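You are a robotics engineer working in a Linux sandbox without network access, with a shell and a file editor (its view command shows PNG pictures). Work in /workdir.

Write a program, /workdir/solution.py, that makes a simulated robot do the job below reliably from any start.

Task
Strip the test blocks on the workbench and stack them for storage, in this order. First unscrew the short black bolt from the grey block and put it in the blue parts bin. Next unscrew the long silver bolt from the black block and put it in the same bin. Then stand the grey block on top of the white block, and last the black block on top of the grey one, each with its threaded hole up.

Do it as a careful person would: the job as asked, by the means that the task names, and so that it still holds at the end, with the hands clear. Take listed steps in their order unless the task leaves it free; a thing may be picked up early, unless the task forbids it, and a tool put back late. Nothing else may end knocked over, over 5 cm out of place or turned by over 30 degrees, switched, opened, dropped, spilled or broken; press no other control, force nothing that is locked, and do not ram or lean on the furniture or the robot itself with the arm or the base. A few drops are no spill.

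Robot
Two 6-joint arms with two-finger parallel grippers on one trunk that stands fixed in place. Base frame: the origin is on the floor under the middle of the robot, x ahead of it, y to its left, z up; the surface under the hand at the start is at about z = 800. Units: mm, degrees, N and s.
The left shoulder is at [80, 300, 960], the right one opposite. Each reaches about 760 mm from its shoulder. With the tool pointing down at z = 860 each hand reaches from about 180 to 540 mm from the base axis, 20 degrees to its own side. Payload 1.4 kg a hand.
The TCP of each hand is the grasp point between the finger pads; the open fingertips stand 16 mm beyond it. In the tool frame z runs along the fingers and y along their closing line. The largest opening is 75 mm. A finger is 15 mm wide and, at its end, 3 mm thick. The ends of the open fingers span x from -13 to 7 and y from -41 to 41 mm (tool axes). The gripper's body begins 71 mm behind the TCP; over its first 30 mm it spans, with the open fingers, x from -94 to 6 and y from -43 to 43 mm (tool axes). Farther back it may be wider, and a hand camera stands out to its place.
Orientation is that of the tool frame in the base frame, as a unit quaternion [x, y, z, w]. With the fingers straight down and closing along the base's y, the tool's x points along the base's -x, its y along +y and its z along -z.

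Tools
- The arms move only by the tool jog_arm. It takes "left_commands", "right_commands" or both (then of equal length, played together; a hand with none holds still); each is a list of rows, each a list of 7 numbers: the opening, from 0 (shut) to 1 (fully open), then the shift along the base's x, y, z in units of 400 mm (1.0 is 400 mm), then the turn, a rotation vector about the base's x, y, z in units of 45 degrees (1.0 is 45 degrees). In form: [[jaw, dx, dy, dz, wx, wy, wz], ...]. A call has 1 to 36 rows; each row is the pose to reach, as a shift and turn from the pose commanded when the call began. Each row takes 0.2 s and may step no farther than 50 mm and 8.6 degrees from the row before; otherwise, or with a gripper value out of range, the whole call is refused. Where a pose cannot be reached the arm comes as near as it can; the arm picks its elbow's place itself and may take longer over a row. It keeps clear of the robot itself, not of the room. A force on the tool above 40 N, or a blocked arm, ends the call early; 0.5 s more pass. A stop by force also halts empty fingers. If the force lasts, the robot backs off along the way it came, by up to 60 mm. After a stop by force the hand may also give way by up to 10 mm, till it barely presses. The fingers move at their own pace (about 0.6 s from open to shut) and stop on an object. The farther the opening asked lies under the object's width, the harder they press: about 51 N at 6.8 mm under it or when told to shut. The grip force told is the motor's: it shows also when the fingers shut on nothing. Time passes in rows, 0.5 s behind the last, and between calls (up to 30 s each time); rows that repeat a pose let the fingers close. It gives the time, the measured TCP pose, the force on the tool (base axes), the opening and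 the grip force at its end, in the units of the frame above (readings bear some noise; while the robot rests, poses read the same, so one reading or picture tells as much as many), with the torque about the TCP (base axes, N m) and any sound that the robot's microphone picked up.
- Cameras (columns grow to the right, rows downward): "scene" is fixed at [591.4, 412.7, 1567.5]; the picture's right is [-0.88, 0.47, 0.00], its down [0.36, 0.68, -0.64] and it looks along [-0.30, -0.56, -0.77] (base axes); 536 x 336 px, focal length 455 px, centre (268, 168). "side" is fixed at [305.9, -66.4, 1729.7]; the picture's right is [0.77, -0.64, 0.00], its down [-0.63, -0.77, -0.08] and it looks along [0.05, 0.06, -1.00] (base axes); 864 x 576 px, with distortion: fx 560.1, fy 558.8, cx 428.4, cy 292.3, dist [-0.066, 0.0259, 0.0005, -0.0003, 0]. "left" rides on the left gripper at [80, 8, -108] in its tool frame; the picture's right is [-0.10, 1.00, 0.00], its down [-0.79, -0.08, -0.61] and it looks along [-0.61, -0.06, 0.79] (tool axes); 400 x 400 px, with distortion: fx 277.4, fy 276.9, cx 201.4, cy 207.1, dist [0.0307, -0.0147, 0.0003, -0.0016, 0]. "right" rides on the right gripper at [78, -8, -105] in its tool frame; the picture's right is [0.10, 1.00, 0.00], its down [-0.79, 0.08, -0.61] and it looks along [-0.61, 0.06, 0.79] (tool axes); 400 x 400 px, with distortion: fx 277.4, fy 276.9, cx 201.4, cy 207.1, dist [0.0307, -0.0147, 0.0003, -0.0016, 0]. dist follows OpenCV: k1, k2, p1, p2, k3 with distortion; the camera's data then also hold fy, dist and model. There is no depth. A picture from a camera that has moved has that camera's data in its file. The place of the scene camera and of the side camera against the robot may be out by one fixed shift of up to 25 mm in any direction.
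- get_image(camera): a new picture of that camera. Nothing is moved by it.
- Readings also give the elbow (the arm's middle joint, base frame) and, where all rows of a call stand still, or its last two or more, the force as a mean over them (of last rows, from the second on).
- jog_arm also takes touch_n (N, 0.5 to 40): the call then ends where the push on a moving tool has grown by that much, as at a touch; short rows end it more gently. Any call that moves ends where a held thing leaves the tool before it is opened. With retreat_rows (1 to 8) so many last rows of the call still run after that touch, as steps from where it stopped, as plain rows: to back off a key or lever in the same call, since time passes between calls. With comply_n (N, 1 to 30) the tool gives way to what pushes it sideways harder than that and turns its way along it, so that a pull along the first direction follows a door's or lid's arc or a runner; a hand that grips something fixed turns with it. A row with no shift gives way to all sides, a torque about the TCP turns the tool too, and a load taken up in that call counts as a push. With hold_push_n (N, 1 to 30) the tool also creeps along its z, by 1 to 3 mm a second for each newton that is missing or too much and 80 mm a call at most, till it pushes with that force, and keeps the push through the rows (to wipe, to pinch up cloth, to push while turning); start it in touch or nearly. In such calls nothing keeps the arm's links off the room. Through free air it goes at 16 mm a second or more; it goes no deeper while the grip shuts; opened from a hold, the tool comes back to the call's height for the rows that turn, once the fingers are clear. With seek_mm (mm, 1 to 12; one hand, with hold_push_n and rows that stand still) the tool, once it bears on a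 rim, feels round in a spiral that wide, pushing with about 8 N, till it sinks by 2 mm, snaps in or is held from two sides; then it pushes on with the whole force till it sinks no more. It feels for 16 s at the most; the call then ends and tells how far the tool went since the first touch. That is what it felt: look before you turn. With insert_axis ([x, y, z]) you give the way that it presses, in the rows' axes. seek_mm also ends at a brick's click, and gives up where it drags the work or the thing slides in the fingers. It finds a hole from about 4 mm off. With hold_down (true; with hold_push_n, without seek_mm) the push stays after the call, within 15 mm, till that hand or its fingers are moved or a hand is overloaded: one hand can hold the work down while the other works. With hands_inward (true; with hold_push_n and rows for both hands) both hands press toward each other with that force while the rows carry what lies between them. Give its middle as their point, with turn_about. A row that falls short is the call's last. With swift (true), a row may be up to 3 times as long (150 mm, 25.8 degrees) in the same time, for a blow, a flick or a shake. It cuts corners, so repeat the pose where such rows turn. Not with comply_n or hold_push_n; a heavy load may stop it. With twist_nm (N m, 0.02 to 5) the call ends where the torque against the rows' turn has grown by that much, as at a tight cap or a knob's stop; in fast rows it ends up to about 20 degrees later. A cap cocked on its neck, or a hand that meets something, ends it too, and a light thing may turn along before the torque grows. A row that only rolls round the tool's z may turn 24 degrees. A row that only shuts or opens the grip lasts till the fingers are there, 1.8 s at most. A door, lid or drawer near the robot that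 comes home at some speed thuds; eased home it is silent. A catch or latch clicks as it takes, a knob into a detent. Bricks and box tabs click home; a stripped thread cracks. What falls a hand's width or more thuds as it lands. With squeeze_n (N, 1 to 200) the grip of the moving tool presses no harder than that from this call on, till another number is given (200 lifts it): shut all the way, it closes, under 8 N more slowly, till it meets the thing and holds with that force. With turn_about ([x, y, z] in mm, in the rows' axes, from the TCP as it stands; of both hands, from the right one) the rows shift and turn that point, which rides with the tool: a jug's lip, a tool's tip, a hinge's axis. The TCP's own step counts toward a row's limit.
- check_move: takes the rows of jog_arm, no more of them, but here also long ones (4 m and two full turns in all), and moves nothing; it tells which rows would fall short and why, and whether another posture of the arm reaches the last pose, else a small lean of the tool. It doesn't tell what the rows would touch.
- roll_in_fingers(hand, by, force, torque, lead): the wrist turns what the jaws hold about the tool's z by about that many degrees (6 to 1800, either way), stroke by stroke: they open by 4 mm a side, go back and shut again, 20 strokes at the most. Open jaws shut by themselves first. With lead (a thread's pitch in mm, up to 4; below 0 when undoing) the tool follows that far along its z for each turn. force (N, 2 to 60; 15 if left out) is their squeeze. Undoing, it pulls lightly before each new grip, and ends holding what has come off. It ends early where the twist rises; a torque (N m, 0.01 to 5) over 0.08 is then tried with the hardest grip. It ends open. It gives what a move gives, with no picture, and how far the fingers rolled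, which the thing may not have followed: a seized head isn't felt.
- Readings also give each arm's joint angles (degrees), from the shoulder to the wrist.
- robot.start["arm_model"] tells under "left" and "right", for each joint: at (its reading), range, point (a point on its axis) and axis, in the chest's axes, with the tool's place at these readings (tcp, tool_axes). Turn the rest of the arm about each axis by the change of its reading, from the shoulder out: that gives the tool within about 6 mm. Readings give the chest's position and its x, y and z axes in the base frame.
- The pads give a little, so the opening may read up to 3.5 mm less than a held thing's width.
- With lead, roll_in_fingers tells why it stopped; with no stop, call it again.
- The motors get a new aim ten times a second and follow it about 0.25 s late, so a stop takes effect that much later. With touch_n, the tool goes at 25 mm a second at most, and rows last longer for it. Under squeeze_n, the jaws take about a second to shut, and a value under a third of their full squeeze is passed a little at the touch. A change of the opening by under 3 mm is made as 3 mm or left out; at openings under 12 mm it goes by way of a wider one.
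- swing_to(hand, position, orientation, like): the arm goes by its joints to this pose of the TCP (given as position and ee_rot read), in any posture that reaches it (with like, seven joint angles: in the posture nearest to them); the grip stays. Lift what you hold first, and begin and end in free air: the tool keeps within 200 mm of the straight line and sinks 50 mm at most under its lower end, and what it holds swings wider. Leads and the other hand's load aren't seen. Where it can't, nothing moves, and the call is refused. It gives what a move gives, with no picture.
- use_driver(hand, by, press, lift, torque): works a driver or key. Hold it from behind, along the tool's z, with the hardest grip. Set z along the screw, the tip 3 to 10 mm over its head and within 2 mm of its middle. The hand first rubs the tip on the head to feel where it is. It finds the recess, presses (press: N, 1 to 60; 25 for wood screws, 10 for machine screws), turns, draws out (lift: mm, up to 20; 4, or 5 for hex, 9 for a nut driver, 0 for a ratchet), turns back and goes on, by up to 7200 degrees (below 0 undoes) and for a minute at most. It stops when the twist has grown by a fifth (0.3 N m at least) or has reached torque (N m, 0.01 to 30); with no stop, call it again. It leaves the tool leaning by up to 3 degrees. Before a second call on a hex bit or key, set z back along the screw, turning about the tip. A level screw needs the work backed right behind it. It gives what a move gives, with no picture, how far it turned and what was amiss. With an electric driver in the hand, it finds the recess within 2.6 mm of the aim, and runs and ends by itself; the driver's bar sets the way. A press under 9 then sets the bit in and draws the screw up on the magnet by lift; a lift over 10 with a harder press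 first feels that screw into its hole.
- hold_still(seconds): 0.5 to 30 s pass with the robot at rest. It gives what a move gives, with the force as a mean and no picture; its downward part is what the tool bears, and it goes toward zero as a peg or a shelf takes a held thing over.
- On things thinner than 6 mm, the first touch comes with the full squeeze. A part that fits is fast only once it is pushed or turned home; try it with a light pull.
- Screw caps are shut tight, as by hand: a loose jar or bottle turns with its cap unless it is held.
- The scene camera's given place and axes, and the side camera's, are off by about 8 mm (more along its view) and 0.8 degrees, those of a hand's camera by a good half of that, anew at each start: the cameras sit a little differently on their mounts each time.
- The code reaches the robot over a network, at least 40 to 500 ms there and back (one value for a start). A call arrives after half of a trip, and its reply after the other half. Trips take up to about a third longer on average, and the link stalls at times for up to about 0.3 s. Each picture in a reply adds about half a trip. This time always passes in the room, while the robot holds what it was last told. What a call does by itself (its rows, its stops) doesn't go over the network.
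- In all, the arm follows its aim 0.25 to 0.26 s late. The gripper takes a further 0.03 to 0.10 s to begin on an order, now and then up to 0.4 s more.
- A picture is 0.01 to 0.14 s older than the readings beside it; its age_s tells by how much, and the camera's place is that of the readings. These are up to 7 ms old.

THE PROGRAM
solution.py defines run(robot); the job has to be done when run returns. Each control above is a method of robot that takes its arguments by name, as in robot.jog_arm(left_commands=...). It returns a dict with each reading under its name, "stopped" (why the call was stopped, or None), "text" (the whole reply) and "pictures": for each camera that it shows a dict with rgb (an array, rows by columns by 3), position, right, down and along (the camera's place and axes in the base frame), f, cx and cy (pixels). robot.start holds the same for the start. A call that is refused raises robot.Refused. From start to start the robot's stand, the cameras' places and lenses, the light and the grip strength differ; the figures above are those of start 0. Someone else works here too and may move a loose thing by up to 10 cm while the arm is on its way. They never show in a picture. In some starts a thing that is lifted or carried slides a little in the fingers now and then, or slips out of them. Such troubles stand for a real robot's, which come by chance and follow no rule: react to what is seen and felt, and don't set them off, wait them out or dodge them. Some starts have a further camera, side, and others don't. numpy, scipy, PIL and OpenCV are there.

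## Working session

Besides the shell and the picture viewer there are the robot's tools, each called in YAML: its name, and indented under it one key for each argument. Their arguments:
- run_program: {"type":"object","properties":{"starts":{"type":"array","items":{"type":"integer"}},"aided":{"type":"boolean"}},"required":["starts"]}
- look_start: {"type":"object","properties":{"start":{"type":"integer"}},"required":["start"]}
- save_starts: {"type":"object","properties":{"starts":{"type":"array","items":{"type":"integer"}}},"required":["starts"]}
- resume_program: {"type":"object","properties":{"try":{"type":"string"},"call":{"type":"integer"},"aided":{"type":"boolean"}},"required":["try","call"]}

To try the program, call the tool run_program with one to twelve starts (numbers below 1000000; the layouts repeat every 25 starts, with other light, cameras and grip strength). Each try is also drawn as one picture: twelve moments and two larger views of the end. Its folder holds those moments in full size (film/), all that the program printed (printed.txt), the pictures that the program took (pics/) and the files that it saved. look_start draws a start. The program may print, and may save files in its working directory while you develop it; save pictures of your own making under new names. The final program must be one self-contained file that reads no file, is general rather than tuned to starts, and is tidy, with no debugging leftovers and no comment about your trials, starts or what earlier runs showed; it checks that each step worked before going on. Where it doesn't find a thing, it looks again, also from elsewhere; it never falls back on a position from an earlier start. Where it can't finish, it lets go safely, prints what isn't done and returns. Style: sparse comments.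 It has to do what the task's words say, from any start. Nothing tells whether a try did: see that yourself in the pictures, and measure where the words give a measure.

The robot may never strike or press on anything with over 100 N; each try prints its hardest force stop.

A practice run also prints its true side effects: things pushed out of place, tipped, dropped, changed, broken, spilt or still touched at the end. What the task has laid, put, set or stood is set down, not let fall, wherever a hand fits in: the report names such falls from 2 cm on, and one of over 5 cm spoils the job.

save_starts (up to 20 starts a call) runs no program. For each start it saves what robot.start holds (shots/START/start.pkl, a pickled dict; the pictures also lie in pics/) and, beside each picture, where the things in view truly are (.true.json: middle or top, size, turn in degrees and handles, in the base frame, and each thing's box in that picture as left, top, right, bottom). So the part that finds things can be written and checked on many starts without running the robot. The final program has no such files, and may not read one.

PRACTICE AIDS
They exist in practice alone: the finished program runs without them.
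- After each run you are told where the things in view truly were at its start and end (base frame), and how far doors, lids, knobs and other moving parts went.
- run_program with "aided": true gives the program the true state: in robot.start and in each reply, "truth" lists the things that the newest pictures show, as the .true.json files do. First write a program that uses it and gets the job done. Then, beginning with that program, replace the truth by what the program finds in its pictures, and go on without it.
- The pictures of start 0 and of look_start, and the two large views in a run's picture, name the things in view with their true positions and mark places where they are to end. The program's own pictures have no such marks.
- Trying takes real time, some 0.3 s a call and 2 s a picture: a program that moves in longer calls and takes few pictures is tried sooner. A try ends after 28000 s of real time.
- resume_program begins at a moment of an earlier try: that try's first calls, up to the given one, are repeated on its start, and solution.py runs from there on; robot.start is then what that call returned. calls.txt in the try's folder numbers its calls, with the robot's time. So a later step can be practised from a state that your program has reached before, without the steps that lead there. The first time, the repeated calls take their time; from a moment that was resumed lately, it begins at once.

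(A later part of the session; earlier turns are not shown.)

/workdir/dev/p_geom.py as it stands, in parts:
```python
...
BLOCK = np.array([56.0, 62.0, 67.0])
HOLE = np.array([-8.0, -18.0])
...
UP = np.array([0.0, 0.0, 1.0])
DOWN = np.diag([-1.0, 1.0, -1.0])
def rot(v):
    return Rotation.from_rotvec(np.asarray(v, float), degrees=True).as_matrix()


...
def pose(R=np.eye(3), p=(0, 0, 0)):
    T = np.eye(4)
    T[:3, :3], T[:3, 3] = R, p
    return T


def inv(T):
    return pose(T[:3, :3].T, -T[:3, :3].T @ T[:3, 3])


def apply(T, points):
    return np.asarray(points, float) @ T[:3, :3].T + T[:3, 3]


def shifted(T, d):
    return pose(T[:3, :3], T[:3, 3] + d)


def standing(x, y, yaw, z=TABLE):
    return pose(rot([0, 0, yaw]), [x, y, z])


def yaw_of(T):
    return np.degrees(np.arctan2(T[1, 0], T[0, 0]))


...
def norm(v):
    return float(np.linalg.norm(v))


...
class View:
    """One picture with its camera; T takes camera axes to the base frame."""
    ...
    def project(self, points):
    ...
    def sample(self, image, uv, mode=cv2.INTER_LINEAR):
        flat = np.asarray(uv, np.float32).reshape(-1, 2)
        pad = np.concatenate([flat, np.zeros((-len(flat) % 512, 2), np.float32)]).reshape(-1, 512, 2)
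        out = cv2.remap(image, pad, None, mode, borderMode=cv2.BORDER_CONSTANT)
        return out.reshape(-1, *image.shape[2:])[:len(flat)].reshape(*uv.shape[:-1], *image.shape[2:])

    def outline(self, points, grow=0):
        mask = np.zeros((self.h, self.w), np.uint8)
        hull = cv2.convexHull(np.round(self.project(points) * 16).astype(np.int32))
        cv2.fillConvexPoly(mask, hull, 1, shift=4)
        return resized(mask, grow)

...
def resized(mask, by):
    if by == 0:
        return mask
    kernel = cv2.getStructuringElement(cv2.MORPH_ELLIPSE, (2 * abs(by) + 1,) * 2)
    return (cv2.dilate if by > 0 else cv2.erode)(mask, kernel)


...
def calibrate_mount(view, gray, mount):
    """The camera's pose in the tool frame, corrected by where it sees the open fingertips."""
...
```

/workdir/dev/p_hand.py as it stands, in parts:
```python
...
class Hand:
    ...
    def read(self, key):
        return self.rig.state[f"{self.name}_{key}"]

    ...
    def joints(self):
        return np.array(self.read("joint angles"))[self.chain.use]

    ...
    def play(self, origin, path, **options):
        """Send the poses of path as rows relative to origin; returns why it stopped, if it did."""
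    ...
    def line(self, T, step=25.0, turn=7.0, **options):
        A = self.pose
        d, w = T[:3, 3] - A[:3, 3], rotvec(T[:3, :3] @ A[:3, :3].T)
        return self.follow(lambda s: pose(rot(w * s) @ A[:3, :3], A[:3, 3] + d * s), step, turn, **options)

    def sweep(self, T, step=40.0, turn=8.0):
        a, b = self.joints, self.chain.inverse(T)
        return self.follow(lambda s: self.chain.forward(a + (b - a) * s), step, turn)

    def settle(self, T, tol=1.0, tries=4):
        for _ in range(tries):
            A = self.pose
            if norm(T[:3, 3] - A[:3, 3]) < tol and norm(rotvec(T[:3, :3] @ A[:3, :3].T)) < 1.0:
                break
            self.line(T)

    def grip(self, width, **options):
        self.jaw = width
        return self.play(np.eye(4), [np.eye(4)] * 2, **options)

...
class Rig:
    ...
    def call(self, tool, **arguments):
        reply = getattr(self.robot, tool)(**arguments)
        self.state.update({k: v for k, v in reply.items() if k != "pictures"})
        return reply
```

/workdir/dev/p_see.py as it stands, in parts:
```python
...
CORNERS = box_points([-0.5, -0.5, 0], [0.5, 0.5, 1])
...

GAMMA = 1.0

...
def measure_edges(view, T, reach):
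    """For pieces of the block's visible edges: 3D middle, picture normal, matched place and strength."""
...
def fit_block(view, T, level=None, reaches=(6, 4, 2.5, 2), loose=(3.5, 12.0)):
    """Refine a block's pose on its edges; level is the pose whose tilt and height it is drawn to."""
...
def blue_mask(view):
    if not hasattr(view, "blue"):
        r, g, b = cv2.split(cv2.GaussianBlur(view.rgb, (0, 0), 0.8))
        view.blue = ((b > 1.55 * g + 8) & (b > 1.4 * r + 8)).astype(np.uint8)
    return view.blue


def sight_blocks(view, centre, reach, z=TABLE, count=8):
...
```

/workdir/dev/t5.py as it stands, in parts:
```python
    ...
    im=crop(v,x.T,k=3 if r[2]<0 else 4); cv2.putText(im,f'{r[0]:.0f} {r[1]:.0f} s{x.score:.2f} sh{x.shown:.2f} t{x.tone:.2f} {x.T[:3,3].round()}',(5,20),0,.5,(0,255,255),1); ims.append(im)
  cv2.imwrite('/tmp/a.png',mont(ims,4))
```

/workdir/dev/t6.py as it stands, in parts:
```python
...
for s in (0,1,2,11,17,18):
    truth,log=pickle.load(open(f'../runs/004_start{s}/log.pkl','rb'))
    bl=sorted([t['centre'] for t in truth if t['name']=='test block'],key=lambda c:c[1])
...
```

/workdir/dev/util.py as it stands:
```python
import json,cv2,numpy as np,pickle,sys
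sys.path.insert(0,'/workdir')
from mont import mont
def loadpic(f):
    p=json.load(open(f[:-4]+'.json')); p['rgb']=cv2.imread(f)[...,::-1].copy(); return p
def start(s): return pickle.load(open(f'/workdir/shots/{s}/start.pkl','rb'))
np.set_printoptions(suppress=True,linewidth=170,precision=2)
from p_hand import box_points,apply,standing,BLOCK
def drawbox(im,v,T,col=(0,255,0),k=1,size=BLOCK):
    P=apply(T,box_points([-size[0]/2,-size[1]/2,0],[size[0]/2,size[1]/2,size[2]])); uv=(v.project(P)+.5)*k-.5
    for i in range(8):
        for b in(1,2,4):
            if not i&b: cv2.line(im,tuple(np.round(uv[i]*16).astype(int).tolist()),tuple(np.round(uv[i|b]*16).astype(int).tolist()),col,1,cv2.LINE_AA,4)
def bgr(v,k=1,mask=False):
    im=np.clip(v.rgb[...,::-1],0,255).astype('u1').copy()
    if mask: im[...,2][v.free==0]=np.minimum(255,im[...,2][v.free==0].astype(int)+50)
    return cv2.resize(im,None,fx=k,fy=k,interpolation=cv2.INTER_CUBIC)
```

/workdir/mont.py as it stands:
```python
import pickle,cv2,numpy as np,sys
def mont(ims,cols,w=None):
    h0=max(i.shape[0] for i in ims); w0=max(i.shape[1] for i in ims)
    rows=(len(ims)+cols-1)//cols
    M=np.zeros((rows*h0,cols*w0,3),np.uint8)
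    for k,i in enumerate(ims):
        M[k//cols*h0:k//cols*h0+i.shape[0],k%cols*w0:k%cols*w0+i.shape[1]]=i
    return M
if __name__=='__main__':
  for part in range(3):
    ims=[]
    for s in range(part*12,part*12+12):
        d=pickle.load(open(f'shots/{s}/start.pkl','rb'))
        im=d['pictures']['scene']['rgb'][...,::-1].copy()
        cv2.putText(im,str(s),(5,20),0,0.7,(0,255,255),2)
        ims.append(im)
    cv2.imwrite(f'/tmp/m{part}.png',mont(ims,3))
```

```bash
cd /workdir/dev; sed -i 's/^GAMMA = 1.0/GAMMA = 2.2/' p_see.py; sed -i 's/^BLOCK = .*/BLOCK = np.array([55.7, 61.7, 66.7])/' p_geom.py
cat >> p_see.py <<'E'


def ring_points(radius, z, at=HOLE, n=12):
    a = np.arange(n) * 2 * np.pi / n
    return np.c_[at[0] + radius * np.cos(a), at[1] + radius * np.sin(a), np.full(n, z)]


def bolt_outline(view, T, height, grow=0):
    top = BLOCK[2]
    shank = view.outline(apply(T, np.r_[ring_points(3.0, top), ring_points(3.0, top + height - 4)]), grow)
    return shank | view.outline(apply(T, np.r_[ring_points(6.0, top + height - 4), ring_points(6.0, top + height)]), grow)


def hole_contrast(view, T):
    """How much the threaded insert's place stands out from the rest of the block's top."""
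    gray = np.log(view.smooth.mean(2) + 0.25)
    top = view.outline(apply(T, CORNERS[1::2] * BLOCK), -1) & view.free
    disc = view.outline(apply(T, ring_points(6.0, BLOCK[2]))) & view.free
    if disc.sum() < 8 or top.sum() < 30:
        return 0.0
    return float(np.abs(gray[disc > 0] - np.median(gray[top > 0])).mean())
E
cd /workdir; cat > solution.py <<'E'
import sys,pickle; sys.path.insert(0,'/workdir/dev')
from p_see import *
np.set_printoptions(suppress=True,precision=1)
def tp(p,yaw,tilt): return pose(rot([0,0,yaw])@rot([0,-tilt,0])@DOWN,p)
def run(robot):
    rig=Rig(robot); L,R=rig.hands; log=[]
    truth=robot.start['truth']
    bl=sorted([t['centre'] for t in truth if t['name']=='test block'],key=lambda c:c[1])
    def look(h,tag):
        v=h.look(); log.append([tag,h.name,v,h.opening,None]); return v
    def tr(): return [(t['name'][:5],t['centre'],t['yaw'],t['tilt']) for t in rig.state['truth'] if t['name'][:4] in('test','long') and t['centre'][1]<-100]
    h=R; s=h.sign
    h.line(shifted(h.pose,[-40,0,90]))
    v=look(h,'cal')
    h.mount=calibrate_mount(v,v.rgb.mean(2),h.nominal)
    b=np.array(bl[0]); d=b[:2]-h.chain.points[0][:2]; az=np.degrees(np.arctan2(d[1],d[0]))
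    h.jaw=40
    h.sweep(tp(np.r_[b[:2]+HOLE,950],az,0))
    for clear in (25,5,-12):
        v=look(h,'hover'); f=sight_blocks(v,b,30,count=2)[0]
        T=max([f.T,f.T@standing(0,0,180,0)],key=lambda T:hole_contrast(v,T)); log[-1][-1]=T
        head=apply(T,[*HOLE,104])
        print('bolt in tool',apply(inv(v.tool),head),'tilt',np.degrees(T[:2,2]),round(f.score,2),'at',head)
        tilt=rot(np.degrees(np.cross(UP,T[:3,2])))
        G=pose(tilt@rot([0,0,az])@DOWN,head+T[:3,2]*(clear+16))
        h.line(G); h.settle(G)
        print(' err',h.pose[:3,3]-G[:3,3])
    v=look(h,'at'); f=fit_block(v,T); log[-1][-1]=f.T; print('bolt in tool',apply(inv(v.tool),apply(f.T,[*HOLE,104])))
    h.grip(0,squeeze_n=15); v=look(h,'grip'); print(h.opening,tr())
    for i in range(4):
        r=rig.call('roll_in_fingers',hand=h.name,by=-1080,lead=-1.0)
        print([l for l in r['text'].split('\n') if not l.startswith(('left','chest','right_el','right_ee'))])
        v=look(h,'roll'); print(tr())
    pickle.dump((truth,log),open('log.pkl','wb'))
E
```

```text
(no output)
```

run_program:
  starts: [0]
  aided: true

```text
start 0: the program crashed; ended at 3 s after 4 calls; force stops 0; side effects: none; picture: runs/005_start0/film.png
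truly, at the start (base frame, mm): test block middle [380.0, 0.0, 834.0], turned -90.0 degrees; short bolt middle [372.0, -18.0, 870.0], turned -90.0 degrees; parts bin middle [539.0, -100.0, 838.0], turned -90.0 degrees; test block middle [380.0, -200.0, 834.0], turned -90.0 degrees; long bolt middle [372.0, -218.0, 880.0], turned -90.0 degrees; test block middle [500.0, 120.0, 834.0], turned -90.0 degrees; dowel pin middle [522.0, -679.0, 831.0], turned -90.0 degrees; dowel pin middle [522.0, -707.0, 831.0], turned -90.0 degrees
truly, at the end (base frame, mm): test block middle [380.0, 0.0, 834.0], turned -90.0 degrees; short bolt middle [372.0, -18.0, 870.0], turned -90.0 degrees; parts bin middle [539.0, -100.0, 838.0], turned -90.0 degrees; test block middle [380.0, -200.0, 834.0], turned -90.0 degrees; long bolt middle [372.0, -218.0, 880.0], turned -90.0 degrees; test block middle [500.0, 120.0, 834.0], turned -90.0 degrees
Traceback (most recent call last):
  File "solution.py", line 20, in run
    v=look(h,'hover'); f=sight_blocks(v,b,30,count=2)[0]
  File "solution.py", line 10, in look
    v=h.look(); log.append([tag,h.name,v,h.opening,None]); return v
  File "/workdir/dev/p_hand.py", line 77, in look
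    view.T = view.tool @ self.mount
             ~~~~~~~~~~^~~~~~~~~~~~
ValueError: matmul: Input operand 1 does not have enough dimensions (has 0, gufunc core with signature (n?,k),(k,m?)->(n?,m?) requires 1)
```

```bash
cd /workdir; python3 - <<'E'
s=open('solution.py').read()
s=s.replace("""    v=look(h,'cal')
    h.mount=calibrate_mount(v,v.rgb.mean(2),h.nominal)
""","""    h.sweep(tp((300,s*350,1000),0,0))
    v=look(h,'cal')
    h.mount=calibrate_mount(v,np.maximum(v.rgb.mean(2),robot.start['pictures'][h.name]['rgb'].mean(2)),h.nominal)
""")
open('solution.py','w').write(s)
E
```

```text
(no output)
```

run_program:
  starts: [0]
  aided: true

```text
start 0: the program ran to its end; ended at 219 s after 28 calls; force stops 0; side effects: block black is still touched; picture: runs/006_start0/film.png
truly, at the start (base frame, mm): test block middle [380.0, 0.0, 834.0], turned -90.0 degrees; short bolt middle [372.0, -18.0, 870.0], turned -90.0 degrees; parts bin middle [539.0, -100.0, 838.0], turned -90.0 degrees; test block middle [380.0, -200.0, 834.0], turned -90.0 degrees; long bolt middle [372.0, -218.0, 880.0], turned -90.0 degrees; test block middle [500.0, 120.0, 834.0], turned -90.0 degrees; dowel pin middle [522.0, -679.0, 831.0], turned -90.0 degrees; dowel pin middle [522.0, -707.0, 831.0], turned -90.0 degrees
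truly, at the end (base frame, mm): test block middle [380.0, 0.0, 834.0], turned -90.0 degrees; short bolt middle [372.0, -18.0, 870.0], turned -90.0 degrees; parts bin middle [539.0, -100.0, 838.0], turned -90.0 degrees; test block middle [399.0, -203.0, 834.0], turned -102.0 degrees; long bolt middle [388.0, -218.0, 880.0], turned 11.0 degrees; test block middle [500.0, 120.0, 834.0], turned -90.0 degrees
bolt in tool [-2.9 -4.5 49.9] tilt [0.5 0.3] 0.74 at [ 370.5 -221.4  901.8]
 err [-0.4  0.4 -0.4]
bolt in tool [-0.  -1.3 40. ] tilt [0.3 0.3] 0.68 at [ 370.8 -222.5  902.1]
 err [-0.9 -0.3 -2.1]
bolt in tool [-1.9  1.1 19.5] tilt [ 0.7 -0. ] 0.81 at [ 371.5 -221.   901.4]
 err [-0.4  0.4 -0.3]
bolt in tool [-0.2 -0.1  4.1]
11.5 [('test ', [380.0, -200.0, 834.0], -90.0, 0), ('long ', [373.0, -218.0, 880.0], -90.0, 0)]
['clock: 95.8', 'right_position: [372.9, -222.3, 890.6]', 'right_force: [-0.5, 0.6, -0.9]', 'right_mean force: [0.03, 0.61, 0.01]', 'right_wrist_torque: [0.01, 0.0, -0.03]', 'right_opening: 74.5', 'right_grip_force: 0.0', 'right_joint angles: [21.1, 11.7, 0.0, 112.3, 57.7, 89.8, -112.4]', 'fingers rolled: -103.0', 'strokes: 5']
[('test ', [380.0, -201.0, 834.0], -90.0, 0), ('long ', [372.0, -219.0, 880.0], 44.0, 0)]
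['clock: 159.3', 'right_position: [370.6, -221.6, 879.7]', 'right_force: [-2.5, -1.4, 1.2]', 'right_mean force: [-1.79, -0.87, 1.66]', 'right_wrist_torque: [0.01, -0.08, -0.01]', 'right_opening: 74.5', 'right_grip_force: 0.0', 'right_joint angles: [21.7, 12.2, 0.0, 114.5, 56.0, 91.1, -117.5]', 'fingers rolled: -2.0', 'strokes: 2']
[('test ', [393.0, -188.0, 834.0], -93.0, 0), ('long ', [385.0, -205.0, 880.0], 47.0, 0)]
['clock: 205.4', 'right_position: [376.1, -214.3, 879.3]', 'right_force: [0.3, 0.4, 0.2]', 'right_wrist_torque: [-0.07, -0.02, 0.0]', 'right_opening: 7.6', 'right_grip_force: 20.6', 'right_joint angles: [22.4, 13.7, 0.0, 112.5, 56.5, 90.8, -117.8]', 'fingers rolled: -3.0', 'strokes: 3', 'stopped: the arm has no room for the strokes']
[('test ', [394.0, -200.0, 834.0], -106.0, 0), ('long ', [382.0, -215.0, 880.0], 59.0, 0)]
['clock: 219.1', 'right_position: [377.6, -212.4, 879.2]', 'right_force: [-1.8, -0.7, 0.6]', 'right_mean force: [-2.07, -0.67, 0.35]', 'right_wrist_torque: [0.03, -0.06, 0.0]', 'right_opening: 0.0', 'right_grip_force: 0.0', 'right_joint angles: [22.6, 13.6, 0.0, 112.9, 55.5, 90.7, -117.5]', 'fingers rolled: 0.0', 'strokes: 0', 'stopped: the grip shut on nothing']
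[('test ', [399.0, -203.0, 834.0], -102.0, 0), ('long ', [388.0, -218.0, 880.0], 11.0, 0)]
```

```bash
cd /workdir/dev; cat > t8.py <<'E'
from p_see import *
from util import *
import sys
truth,log=pickle.load(open(sys.argv[1]+'/log.pkl','rb'))
ims=[]
for tag,h,v,op,T in log[1:]:
    im=bgr(v,2)
    if T is not None:
        raw=im.copy(); drawbox(im,v,T,k=2)
        for r,z in((7,66.7),(6.3,104)):
            uv=((v.project(apply(T,ring_points(r,z)))+.5)*2-.5); cv2.polylines(im,[np.round(uv*16).astype('i4')],True,(0,0,255),1,cv2.LINE_AA,4)
        im=cv2.addWeighted(im,.5,raw,.5,0)
    im=im[100:500,220:620].copy(); cv2.putText(im,tag,(5,20),0,.6,(0,255,255),1); ims.append(im)
cv2.imwrite('/tmp/a.png',mont(ims[1:9],4))
E
python3 t8.py ../runs/006_start0; tail -12 ../runs/006_start0/calls.txt
```

```text
17 14.1 s jog_arm
18 14.2 s get_image
19 17.2 s jog_arm
20 17.3 s get_image
21 95.8 s roll_in_fingers
22 95.9 s get_image
23 159.3 s roll_in_fingers
24 159.4 s get_image
25 205.4 s roll_in_fingers
26 205.5 s get_image
27 219.1 s roll_in_fingers
28 219.2 s get_image
```

View /tmp/a.png

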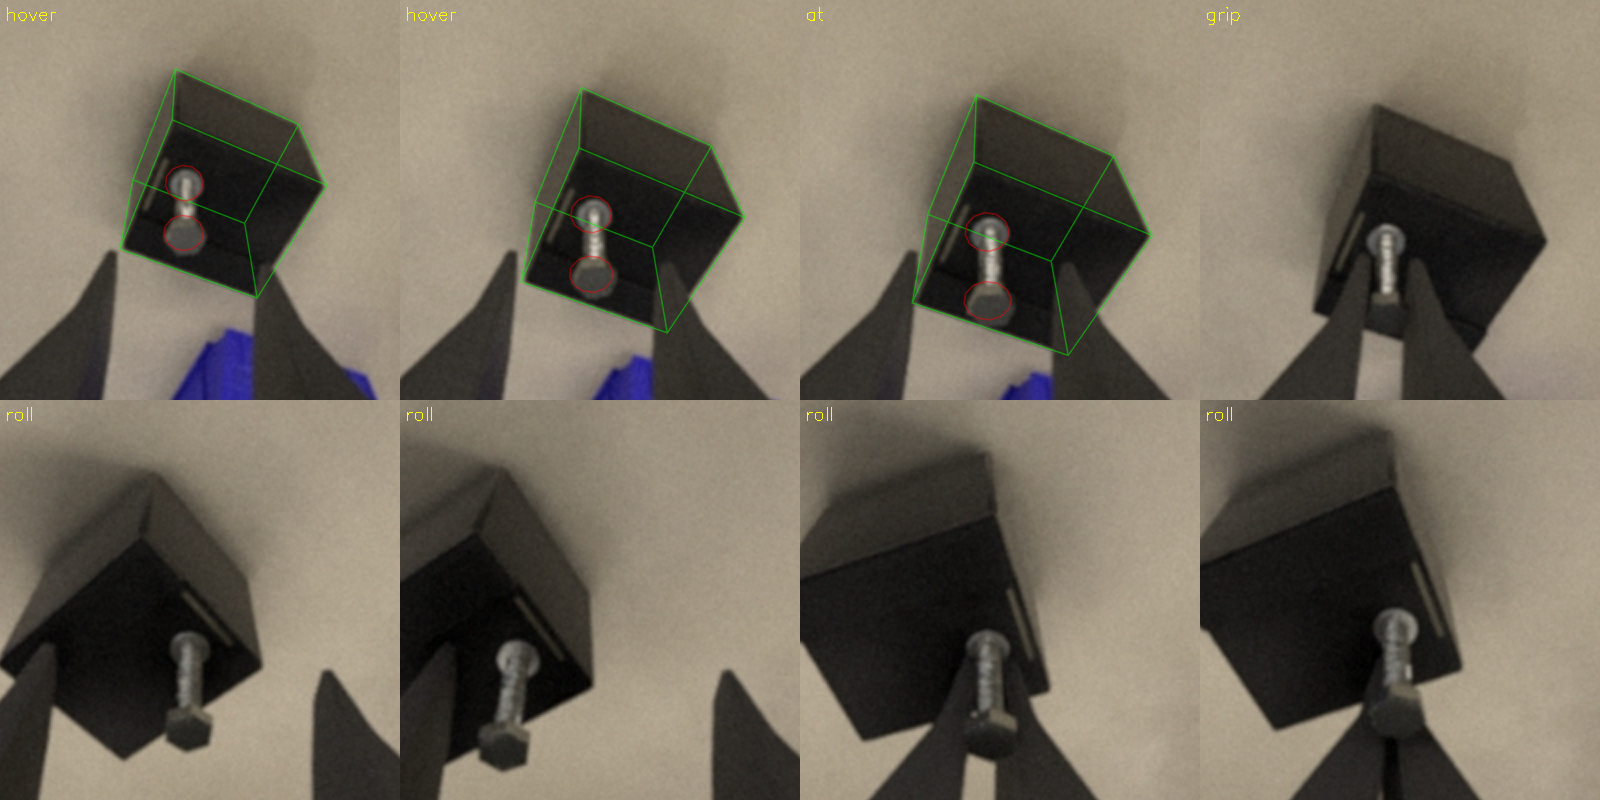

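```bash
cd /workdir; python3 - <<'E'
s=open('solution.py').read()
a=s.index("    h.jaw=40")
s=s[:a]+'''    h.jaw=30
    A0,SW=-95,190
    h.sweep(tp(np.r_[b[:2]+HOLE,950],az+A0,0))
    def aim(v,T,clear):
        head=apply(T,[*HOLE,104])
        tilt=rot(np.degrees(np.cross(UP,T[:3,2])))
        return pose(tilt@rot([0,0,az+A0])@DOWN,head+T[:3,2]*(clear+16))
    for clear in (25,5,-12):
        v=look(h,'hover'); f=sight_blocks(v,b,30,count=2)[0]
        T=max([f.T,f.T@standing(0,0,180,0)],key=lambda T:hole_contrast(v,T)); log[-1][-1]=T
        G=aim(v,T,clear); h.line(G); h.settle(G)
    for i in range(14):
        v=look(h,'at'); f=fit_block(v,T); T=f.T; log[-1][-1]=T
        e0=apply(inv(v.tool),apply(T,[*HOLE,104])); G=aim(v,T,-12+0.5*i); h.settle(G,1.2,2)
        h.grip(0,squeeze_n=15); o=h.opening; A=h.pose; t0=tr()
        n=[24,16,8][i%3]
        path=[pose(A[:3,:3]@rot([0,0,-SW*k/n]),A[:3,3]-A[:3,2]*0.5*k/n) for k in range(1,n+1)]
        st=h.play(A,path); B=h.pose; t1=tr(); F=h.read('force')
        print(i,n,'e',e0,'tilt',np.degrees(T[:2,2]),round(f.score,2),'o',o,h.opening,'d',B[:3,3]-A[:3,3],st,F,'j7',h.joints[5],[x[1:] for x in t1],rig.state['clock'])
        h.grip(30)
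        h.play(A,[pose(A[:3,:3]@rot([0,0,SW*k/10]),A[:3,3]) for k in range(1,11)])
    pickle.dump((truth,log),open('log.pkl','wb'))
'''
open('solution.py','w').write(s)
E
```

```text
(no output)
```

run_program:
  starts: [0]
  aided: true

```text
start 0: the program ran to its end; ended at 182 s after 110 calls; force stops 0; side effects: none; picture: runs/007_start0/film.png
truly, at the start (base frame, mm): test block middle [380.0, 0.0, 834.0], turned -90.0 degrees; short bolt middle [372.0, -18.0, 870.0], turned -90.0 degrees; parts bin middle [539.0, -100.0, 838.0], turned -90.0 degrees; test block middle [380.0, -200.0, 834.0], turned -90.0 degrees; long bolt middle [372.0, -218.0, 880.0], turned -90.0 degrees; test block middle [500.0, 120.0, 834.0], turned -90.0 degrees; dowel pin middle [522.0, -679.0, 831.0], turned -90.0 degrees; dowel pin middle [522.0, -707.0, 831.0], turned -90.0 degrees
truly, at the end (base frame, mm): test block middle [380.0, 0.0, 834.0], turned -90.0 degrees; short bolt middle [372.0, -18.0, 870.0], turned -90.0 degrees; parts bin middle [539.0, -100.0, 838.0], turned -90.0 degrees; test block middle [352.0, -224.0, 834.0], turned -117.0 degrees; long bolt middle [338.0, -236.0, 888.0], turned 99.0 degrees; test block middle [500.0, 120.0, 834.0], turned -90.0 degrees
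1.5, 2.3] j7 -88.3 [([380.0, -200.0, 834.0], -89.0, 0), ([373.0, -218.0, 880.0], 82.0, 0)] 24.8
1 16 e [-3.7 -3.1  1.3] tilt [-0.1  2.1] 0.71 o 10.1 10.1 d [-0.8 -4.6  2.6] None [5.0, 0.3, 1.8] j7 -88.9 [([379.0, -205.0, 834.0], -91.0, 1), ([371.0, -221.0, 882.0], -98.0, 1)] 36.1
2 8 e [-4.1  0.1  5.8] tilt [1.7 2.1] 0.75 o 10.6 10.6 d [ 0.8 -1.6  1.2] None [3.9, 1.0, 2.5] j7 -89.6 [([379.0, -206.0, 834.0], -89.0, 0), ([371.0, -224.0, 882.0], 82.0, 0)] 46.9
3 24 e [-1.6 -3.   2. ] tilt [-0.1  2. ] 0.74 o 10.4 10.4 d [-1.6 -3.8  2. ] None [5.2, 1.3, -0.6] j7 -89.6 [([376.0, -210.0, 834.0], -91.0, 0), ([368.0, -228.0, 882.0], -98.0, 0)] 59.4
4 16 e [-2.4 -0.6  6.5] tilt [1.6 2.1] 0.69 o 10.4 10.4 d [ 2.6 -2.9  1.4] None [2.9, 1.4, 2.0] j7 -90.0 [([377.0, -211.0, 834.0], -89.0, 0), ([370.0, -229.0, 883.0], 81.0, 0)] 72.2
5 8 e [-1.9 -2.   3.8] tilt [-0.8  2.1] 0.74 o 10.1 10.1 d [-1.2 -2.8  1.8] None [4.0, -0.2, 1.1] j7 -89.9 [([374.0, -215.0, 834.0], -93.0, 0), ([366.0, -232.0, 884.0], -98.0, 0)] 82.3
6 24 e [-1.7 -2.   7. ] tilt [1.6 2. ] 0.73 o 10.6 10.6 d [ 1.7 -1.7  1.3] None [4.8, 0.6, 2.8] j7 -90.5 [([375.0, -216.0, 834.0], -92.0, 0), ([367.0, -233.0, 884.0], 81.0, 0)] 95.7
7 16 e [-2.2 -0.5  3.8] tilt [1.9 2.1] 0.64 o 10.4 10.4 d [ 0.8 -5.   1.8] None [3.8, 0.7, 0.6] j7 -90.8 [([375.0, -219.0, 834.0], -91.0, 0), ([368.0, -236.0, 885.0], -99.0, 0)] 107.5
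8 8 e [-0.7 -0.1  6.1] tilt [1.6 3.6] 0.61 o 10.4 10.4 d [ 0.1 -4.7  2.3] None [4.3, 1.9, 1.9] j7 -90.0 [([373.0, -217.0, 834.0], -97.0, 0), ([364.0, -233.0, 886.0], 81.0, 1)] 117.9
9 24 e [-0.4 -5.8 11.6] tilt [-1.3  2.2] 0.69 o 10.6 10.6 d [-2.8 -3.4  1.7] None [5.9, 0.1, 0.7] j7 -89.7 [([369.0, -221.0, 834.0], -101.0, 0), ([358.0, -236.0, 886.0], -98.0, 0)] 130.5
10 16 e [-0.1 -8.7 12.7] tilt [-8.   3.5] 0.48 o 10.6 10.1 d [-2.8 -3.2  1. ] None [4.6, 1.7, -0.1] j7 -87.5 [([362.0, -222.0, 835.0], -106.0, 3), ([348.0, -236.0, 888.0], 82.0, 3)] 142.8
11 8 e [ 1.4 -4.5  2.6] tilt [-12.1   3.2] 0.27 o 11.2 11.2 d [-4.1 -5.4  1.6] None [3.6, 0.9, 3.5] j7 -86.2 [([357.0, -224.0, 835.0], -112.0, 2), ([342.0, -236.0, 888.0], -98.0, 2)] 153.0
12 24 e [ 0.3 -3.5  3.7] tilt [-15.1   3.1] 0.26 o 10.9 10.9 d [-1.2 -5.2  2.6] None [3.3, 0.3, 2.2] j7 -84.7 [([352.0, -224.0, 834.0], -118.0, 1), ([338.0, -235.0, 889.0], 82.0, 1)] 165.7
13 16 e [-1.9  2.1  2.6] tilt [-16.    2.5] 0.23 o 0.0 0.0 d [3.4 0.3 1.4] None [2.8, 1.8, 0.8] j7 -85.6 [([353.0, -224.0, 834.0], -117.0, 0), ([338.0, -236.0, 888.0], 88.0, 0)] 177.7
```

```bash
cd /workdir/dev; cat > t9.py <<'E'
from p_see import *
from util import *
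ims=[]
for s,i in ((17,5),(0,4),(0,13),(2,14),(11,5),(18,12)):
    truth,log=pickle.load(open(f'../runs/004_start{s}/log.pkl','rb')); v=log[i][2]
    b=[t['centre'] for t in truth if t['name']=='parts bin'][0]
    im=bgr(v,3); im=(255*(im/255.)**0.6).astype('u1'); c=(v.project(np.array(b))*3).astype(int); w=260
    im=cv2.copyMakeBorder(im,w,w,w,w,0); ims.append(im[c[1]+60:c[1]+2*w-60,c[0]:c[0]+2*w])
cv2.imwrite('/tmp/a.png',mont(ims,3))
for s in (0,3,6,1,4,2,5):
    v=View(start(s)['pictures']['side']); xs=np.arange(150,900,5.)
    g=v.sample(v.rgb.mean(2),v.project(np.c_[xs,0*xs+(-100 if 0 else -90),0*xs+800])); g2=v.sample(v.rgb.mean(2),v.project(np.c_[xs,0*xs-250,0*xs+800]))
    v2=View(start(s)['pictures']['scene']); g3=v2.sample(v2.rgb.mean(2),v2.project(np.c_[xs,0*xs-20,0*xs+800]))
    d=np.diff(g)[:45]; d3=np.diff(g3)[:36]; print(s,xs[d.argmax()]+2.5,xs[d3.argmax()]+2.5, xs[100+np.diff(g2)[100:].argmin()])
E
python3 t9.py
```

```text
0 207.5 167.5 830.0
3 237.5 157.5 775.0
6 222.5 202.5 710.0
1 242.5 252.5 880.0
4 277.5 287.5 860.0
2 267.5 262.5 855.0
5 272.5 187.5 865.0
```

View /tmp/a.png

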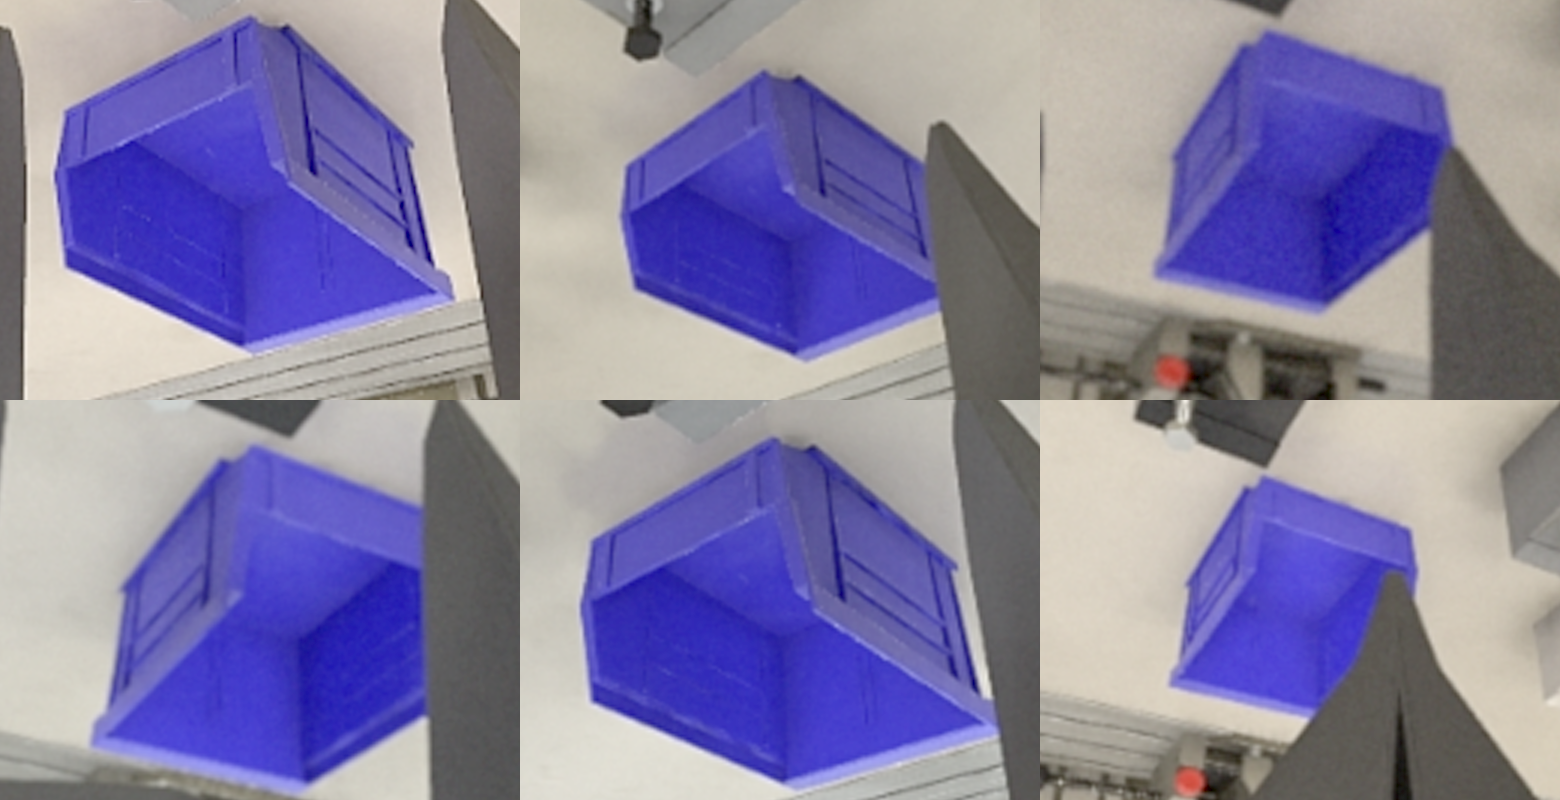

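```bash
cd /workdir/dev; cat >> p_see.py <<'E'


def bin_contour(view):
    """Outline points of the largest blue patch, away from whatever hides it."""
    count, labels, stats, _ = cv2.connectedComponentsWithStats(resized(resized(blue_mask(view) & view.free, 1), -1))
    if count < 2 or stats[1:, 4].max() < 300:
        return None, None
    keep = 1 + np.nonzero(stats[1:, 4] > 0.05 * stats[1:, 4].max())[0]
    patch = np.isin(labels, keep).astype(np.uint8)
    points = np.concatenate(cv2.findContours(patch, cv2.RETR_EXTERNAL, cv2.CHAIN_APPROX_NONE)[0])[:, 0]
    inner = cv2.erode(view.free, np.ones((5, 5), np.uint8), borderValue=0)
    points = points[inner[points[:, 1], points[:, 0]] > 0]
    return patch, points[::max(1, len(points) // 150)].astype(float)


def outside_hull(view, model, points):
    hull = cv2.convexHull(view.project(model).astype(np.float32), returnPoints=False)[:, 0]
    a = view.project(model[hull])
    d = np.roll(a, -1, 0) - a
    normal = np.c_[d[:, 1], -d[:, 0]] / (np.linalg.norm(d, axis=1)[:, None] + 1e-9)
    return ((points[:, None] - a) * normal).sum(2).max(1) + 0.5
E
cat > t10.py <<'E'
from p_see import *
from util import *
data=pickle.load(open('/tmp/data.pkl','rb')); D=[]
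for s,i,v,bl,got in data:
    fit={k:fit_block(v,T,standing(0,0,0)) for k,T in got.items()}
    M={k:measure_edges(v,f.T,2) for k,f in fit.items()}
    W=lambda x:pose(rot(x[3:]),x[:3]+np.array([450,0,830])-rot(x[3:])@[450,0,830])
    def res(x):
        return np.concatenate([((v.project(apply(W(x)@standing(*bl[k][:2],round(yaw_of(fit[k].T)/180)*180),m[0]))-m[2])*m[1]).sum(1)*np.sqrt(m[3]*m[4]/m[5].mean()) for k,m in M.items()])
    x=least_squares(res,np.zeros(6)).x; x=least_squares(res,x,loss='cauchy',f_scale=.5).x
    v.T=inv(W(x))@v.T
    v.free[300:]=0
    patch,pts=bin_contour(v)
    if pts is not None and len(pts)>60: D.append((s,i,v,standing(bl[1][0]+159,bl[1][1]-100,0),pts))
print(len(D))
def model(p):
    h=np.array([[p[0],p[1],0],[p[2],p[3],p[4]],[p[5],p[6],p[7]],[p[8],p[9],p[10]],[p[11],p[12],0],[p[13],p[14],0]]); return np.r_[h,h*[1,-1,1]]
p0=np.array([-65,45,-69,48,35,-45,52,76,69,52,76,55,48,-45,50.])
f=least_squares(lambda p:np.r_[np.concatenate([outside_hull(v,apply(T,model(p)),pts) for s,i,v,T,pts in D]),(p-p0)/5],p0,loss='cauchy',f_scale=1)
print(model(f.x)[:6].round(1),np.percentile(np.abs(f.fun),[50,90]))
pickle.dump(D,open('/tmp/bins.pkl','wb'))
ims=[]
for s,i,v,T,pts in [d for d in D if (d[0],d[1]) in ((17,4),(0,4),(0,13),(11,4),(2,14),(17,5),(11,5))][:3]:
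    k=4; im=bgr(v,k); im=(255*(im/255.)**0.6).astype('u1')
    for P,col in ((model(f.x),(0,255,0)),(np.array([[x,y,z] for x,z in((55,4),(55,72),(-66,35)) for y in(-43,43)]),(0,255,255))):
        for u in (v.project(apply(T,P))+.5)*k-.5: cv2.circle(im,tuple(u.round().astype(int).tolist()),3,col,-1)
    c=(v.project(apply(T,[0,0,38]))*k).astype(int); w=280; im=cv2.copyMakeBorder(im,w,w,w,w,0); ims.append(im[c[1]+50:c[1]+2*w-50,c[0]:c[0]+2*w])
cv2.imwrite('/tmp/a.png',mont(ims,3))
E
python3 t10.py
```

```text
42
[[-62.8  50.1   0. ]
 [-69.3  51.2  37.4]
 [-55.2  52.6  72.4]
 [ 66.   50.8  73. ]
 [ 41.6  53.1   0. ]
 [-31.4  52.4   0. ]] [0.56 1.53]
```

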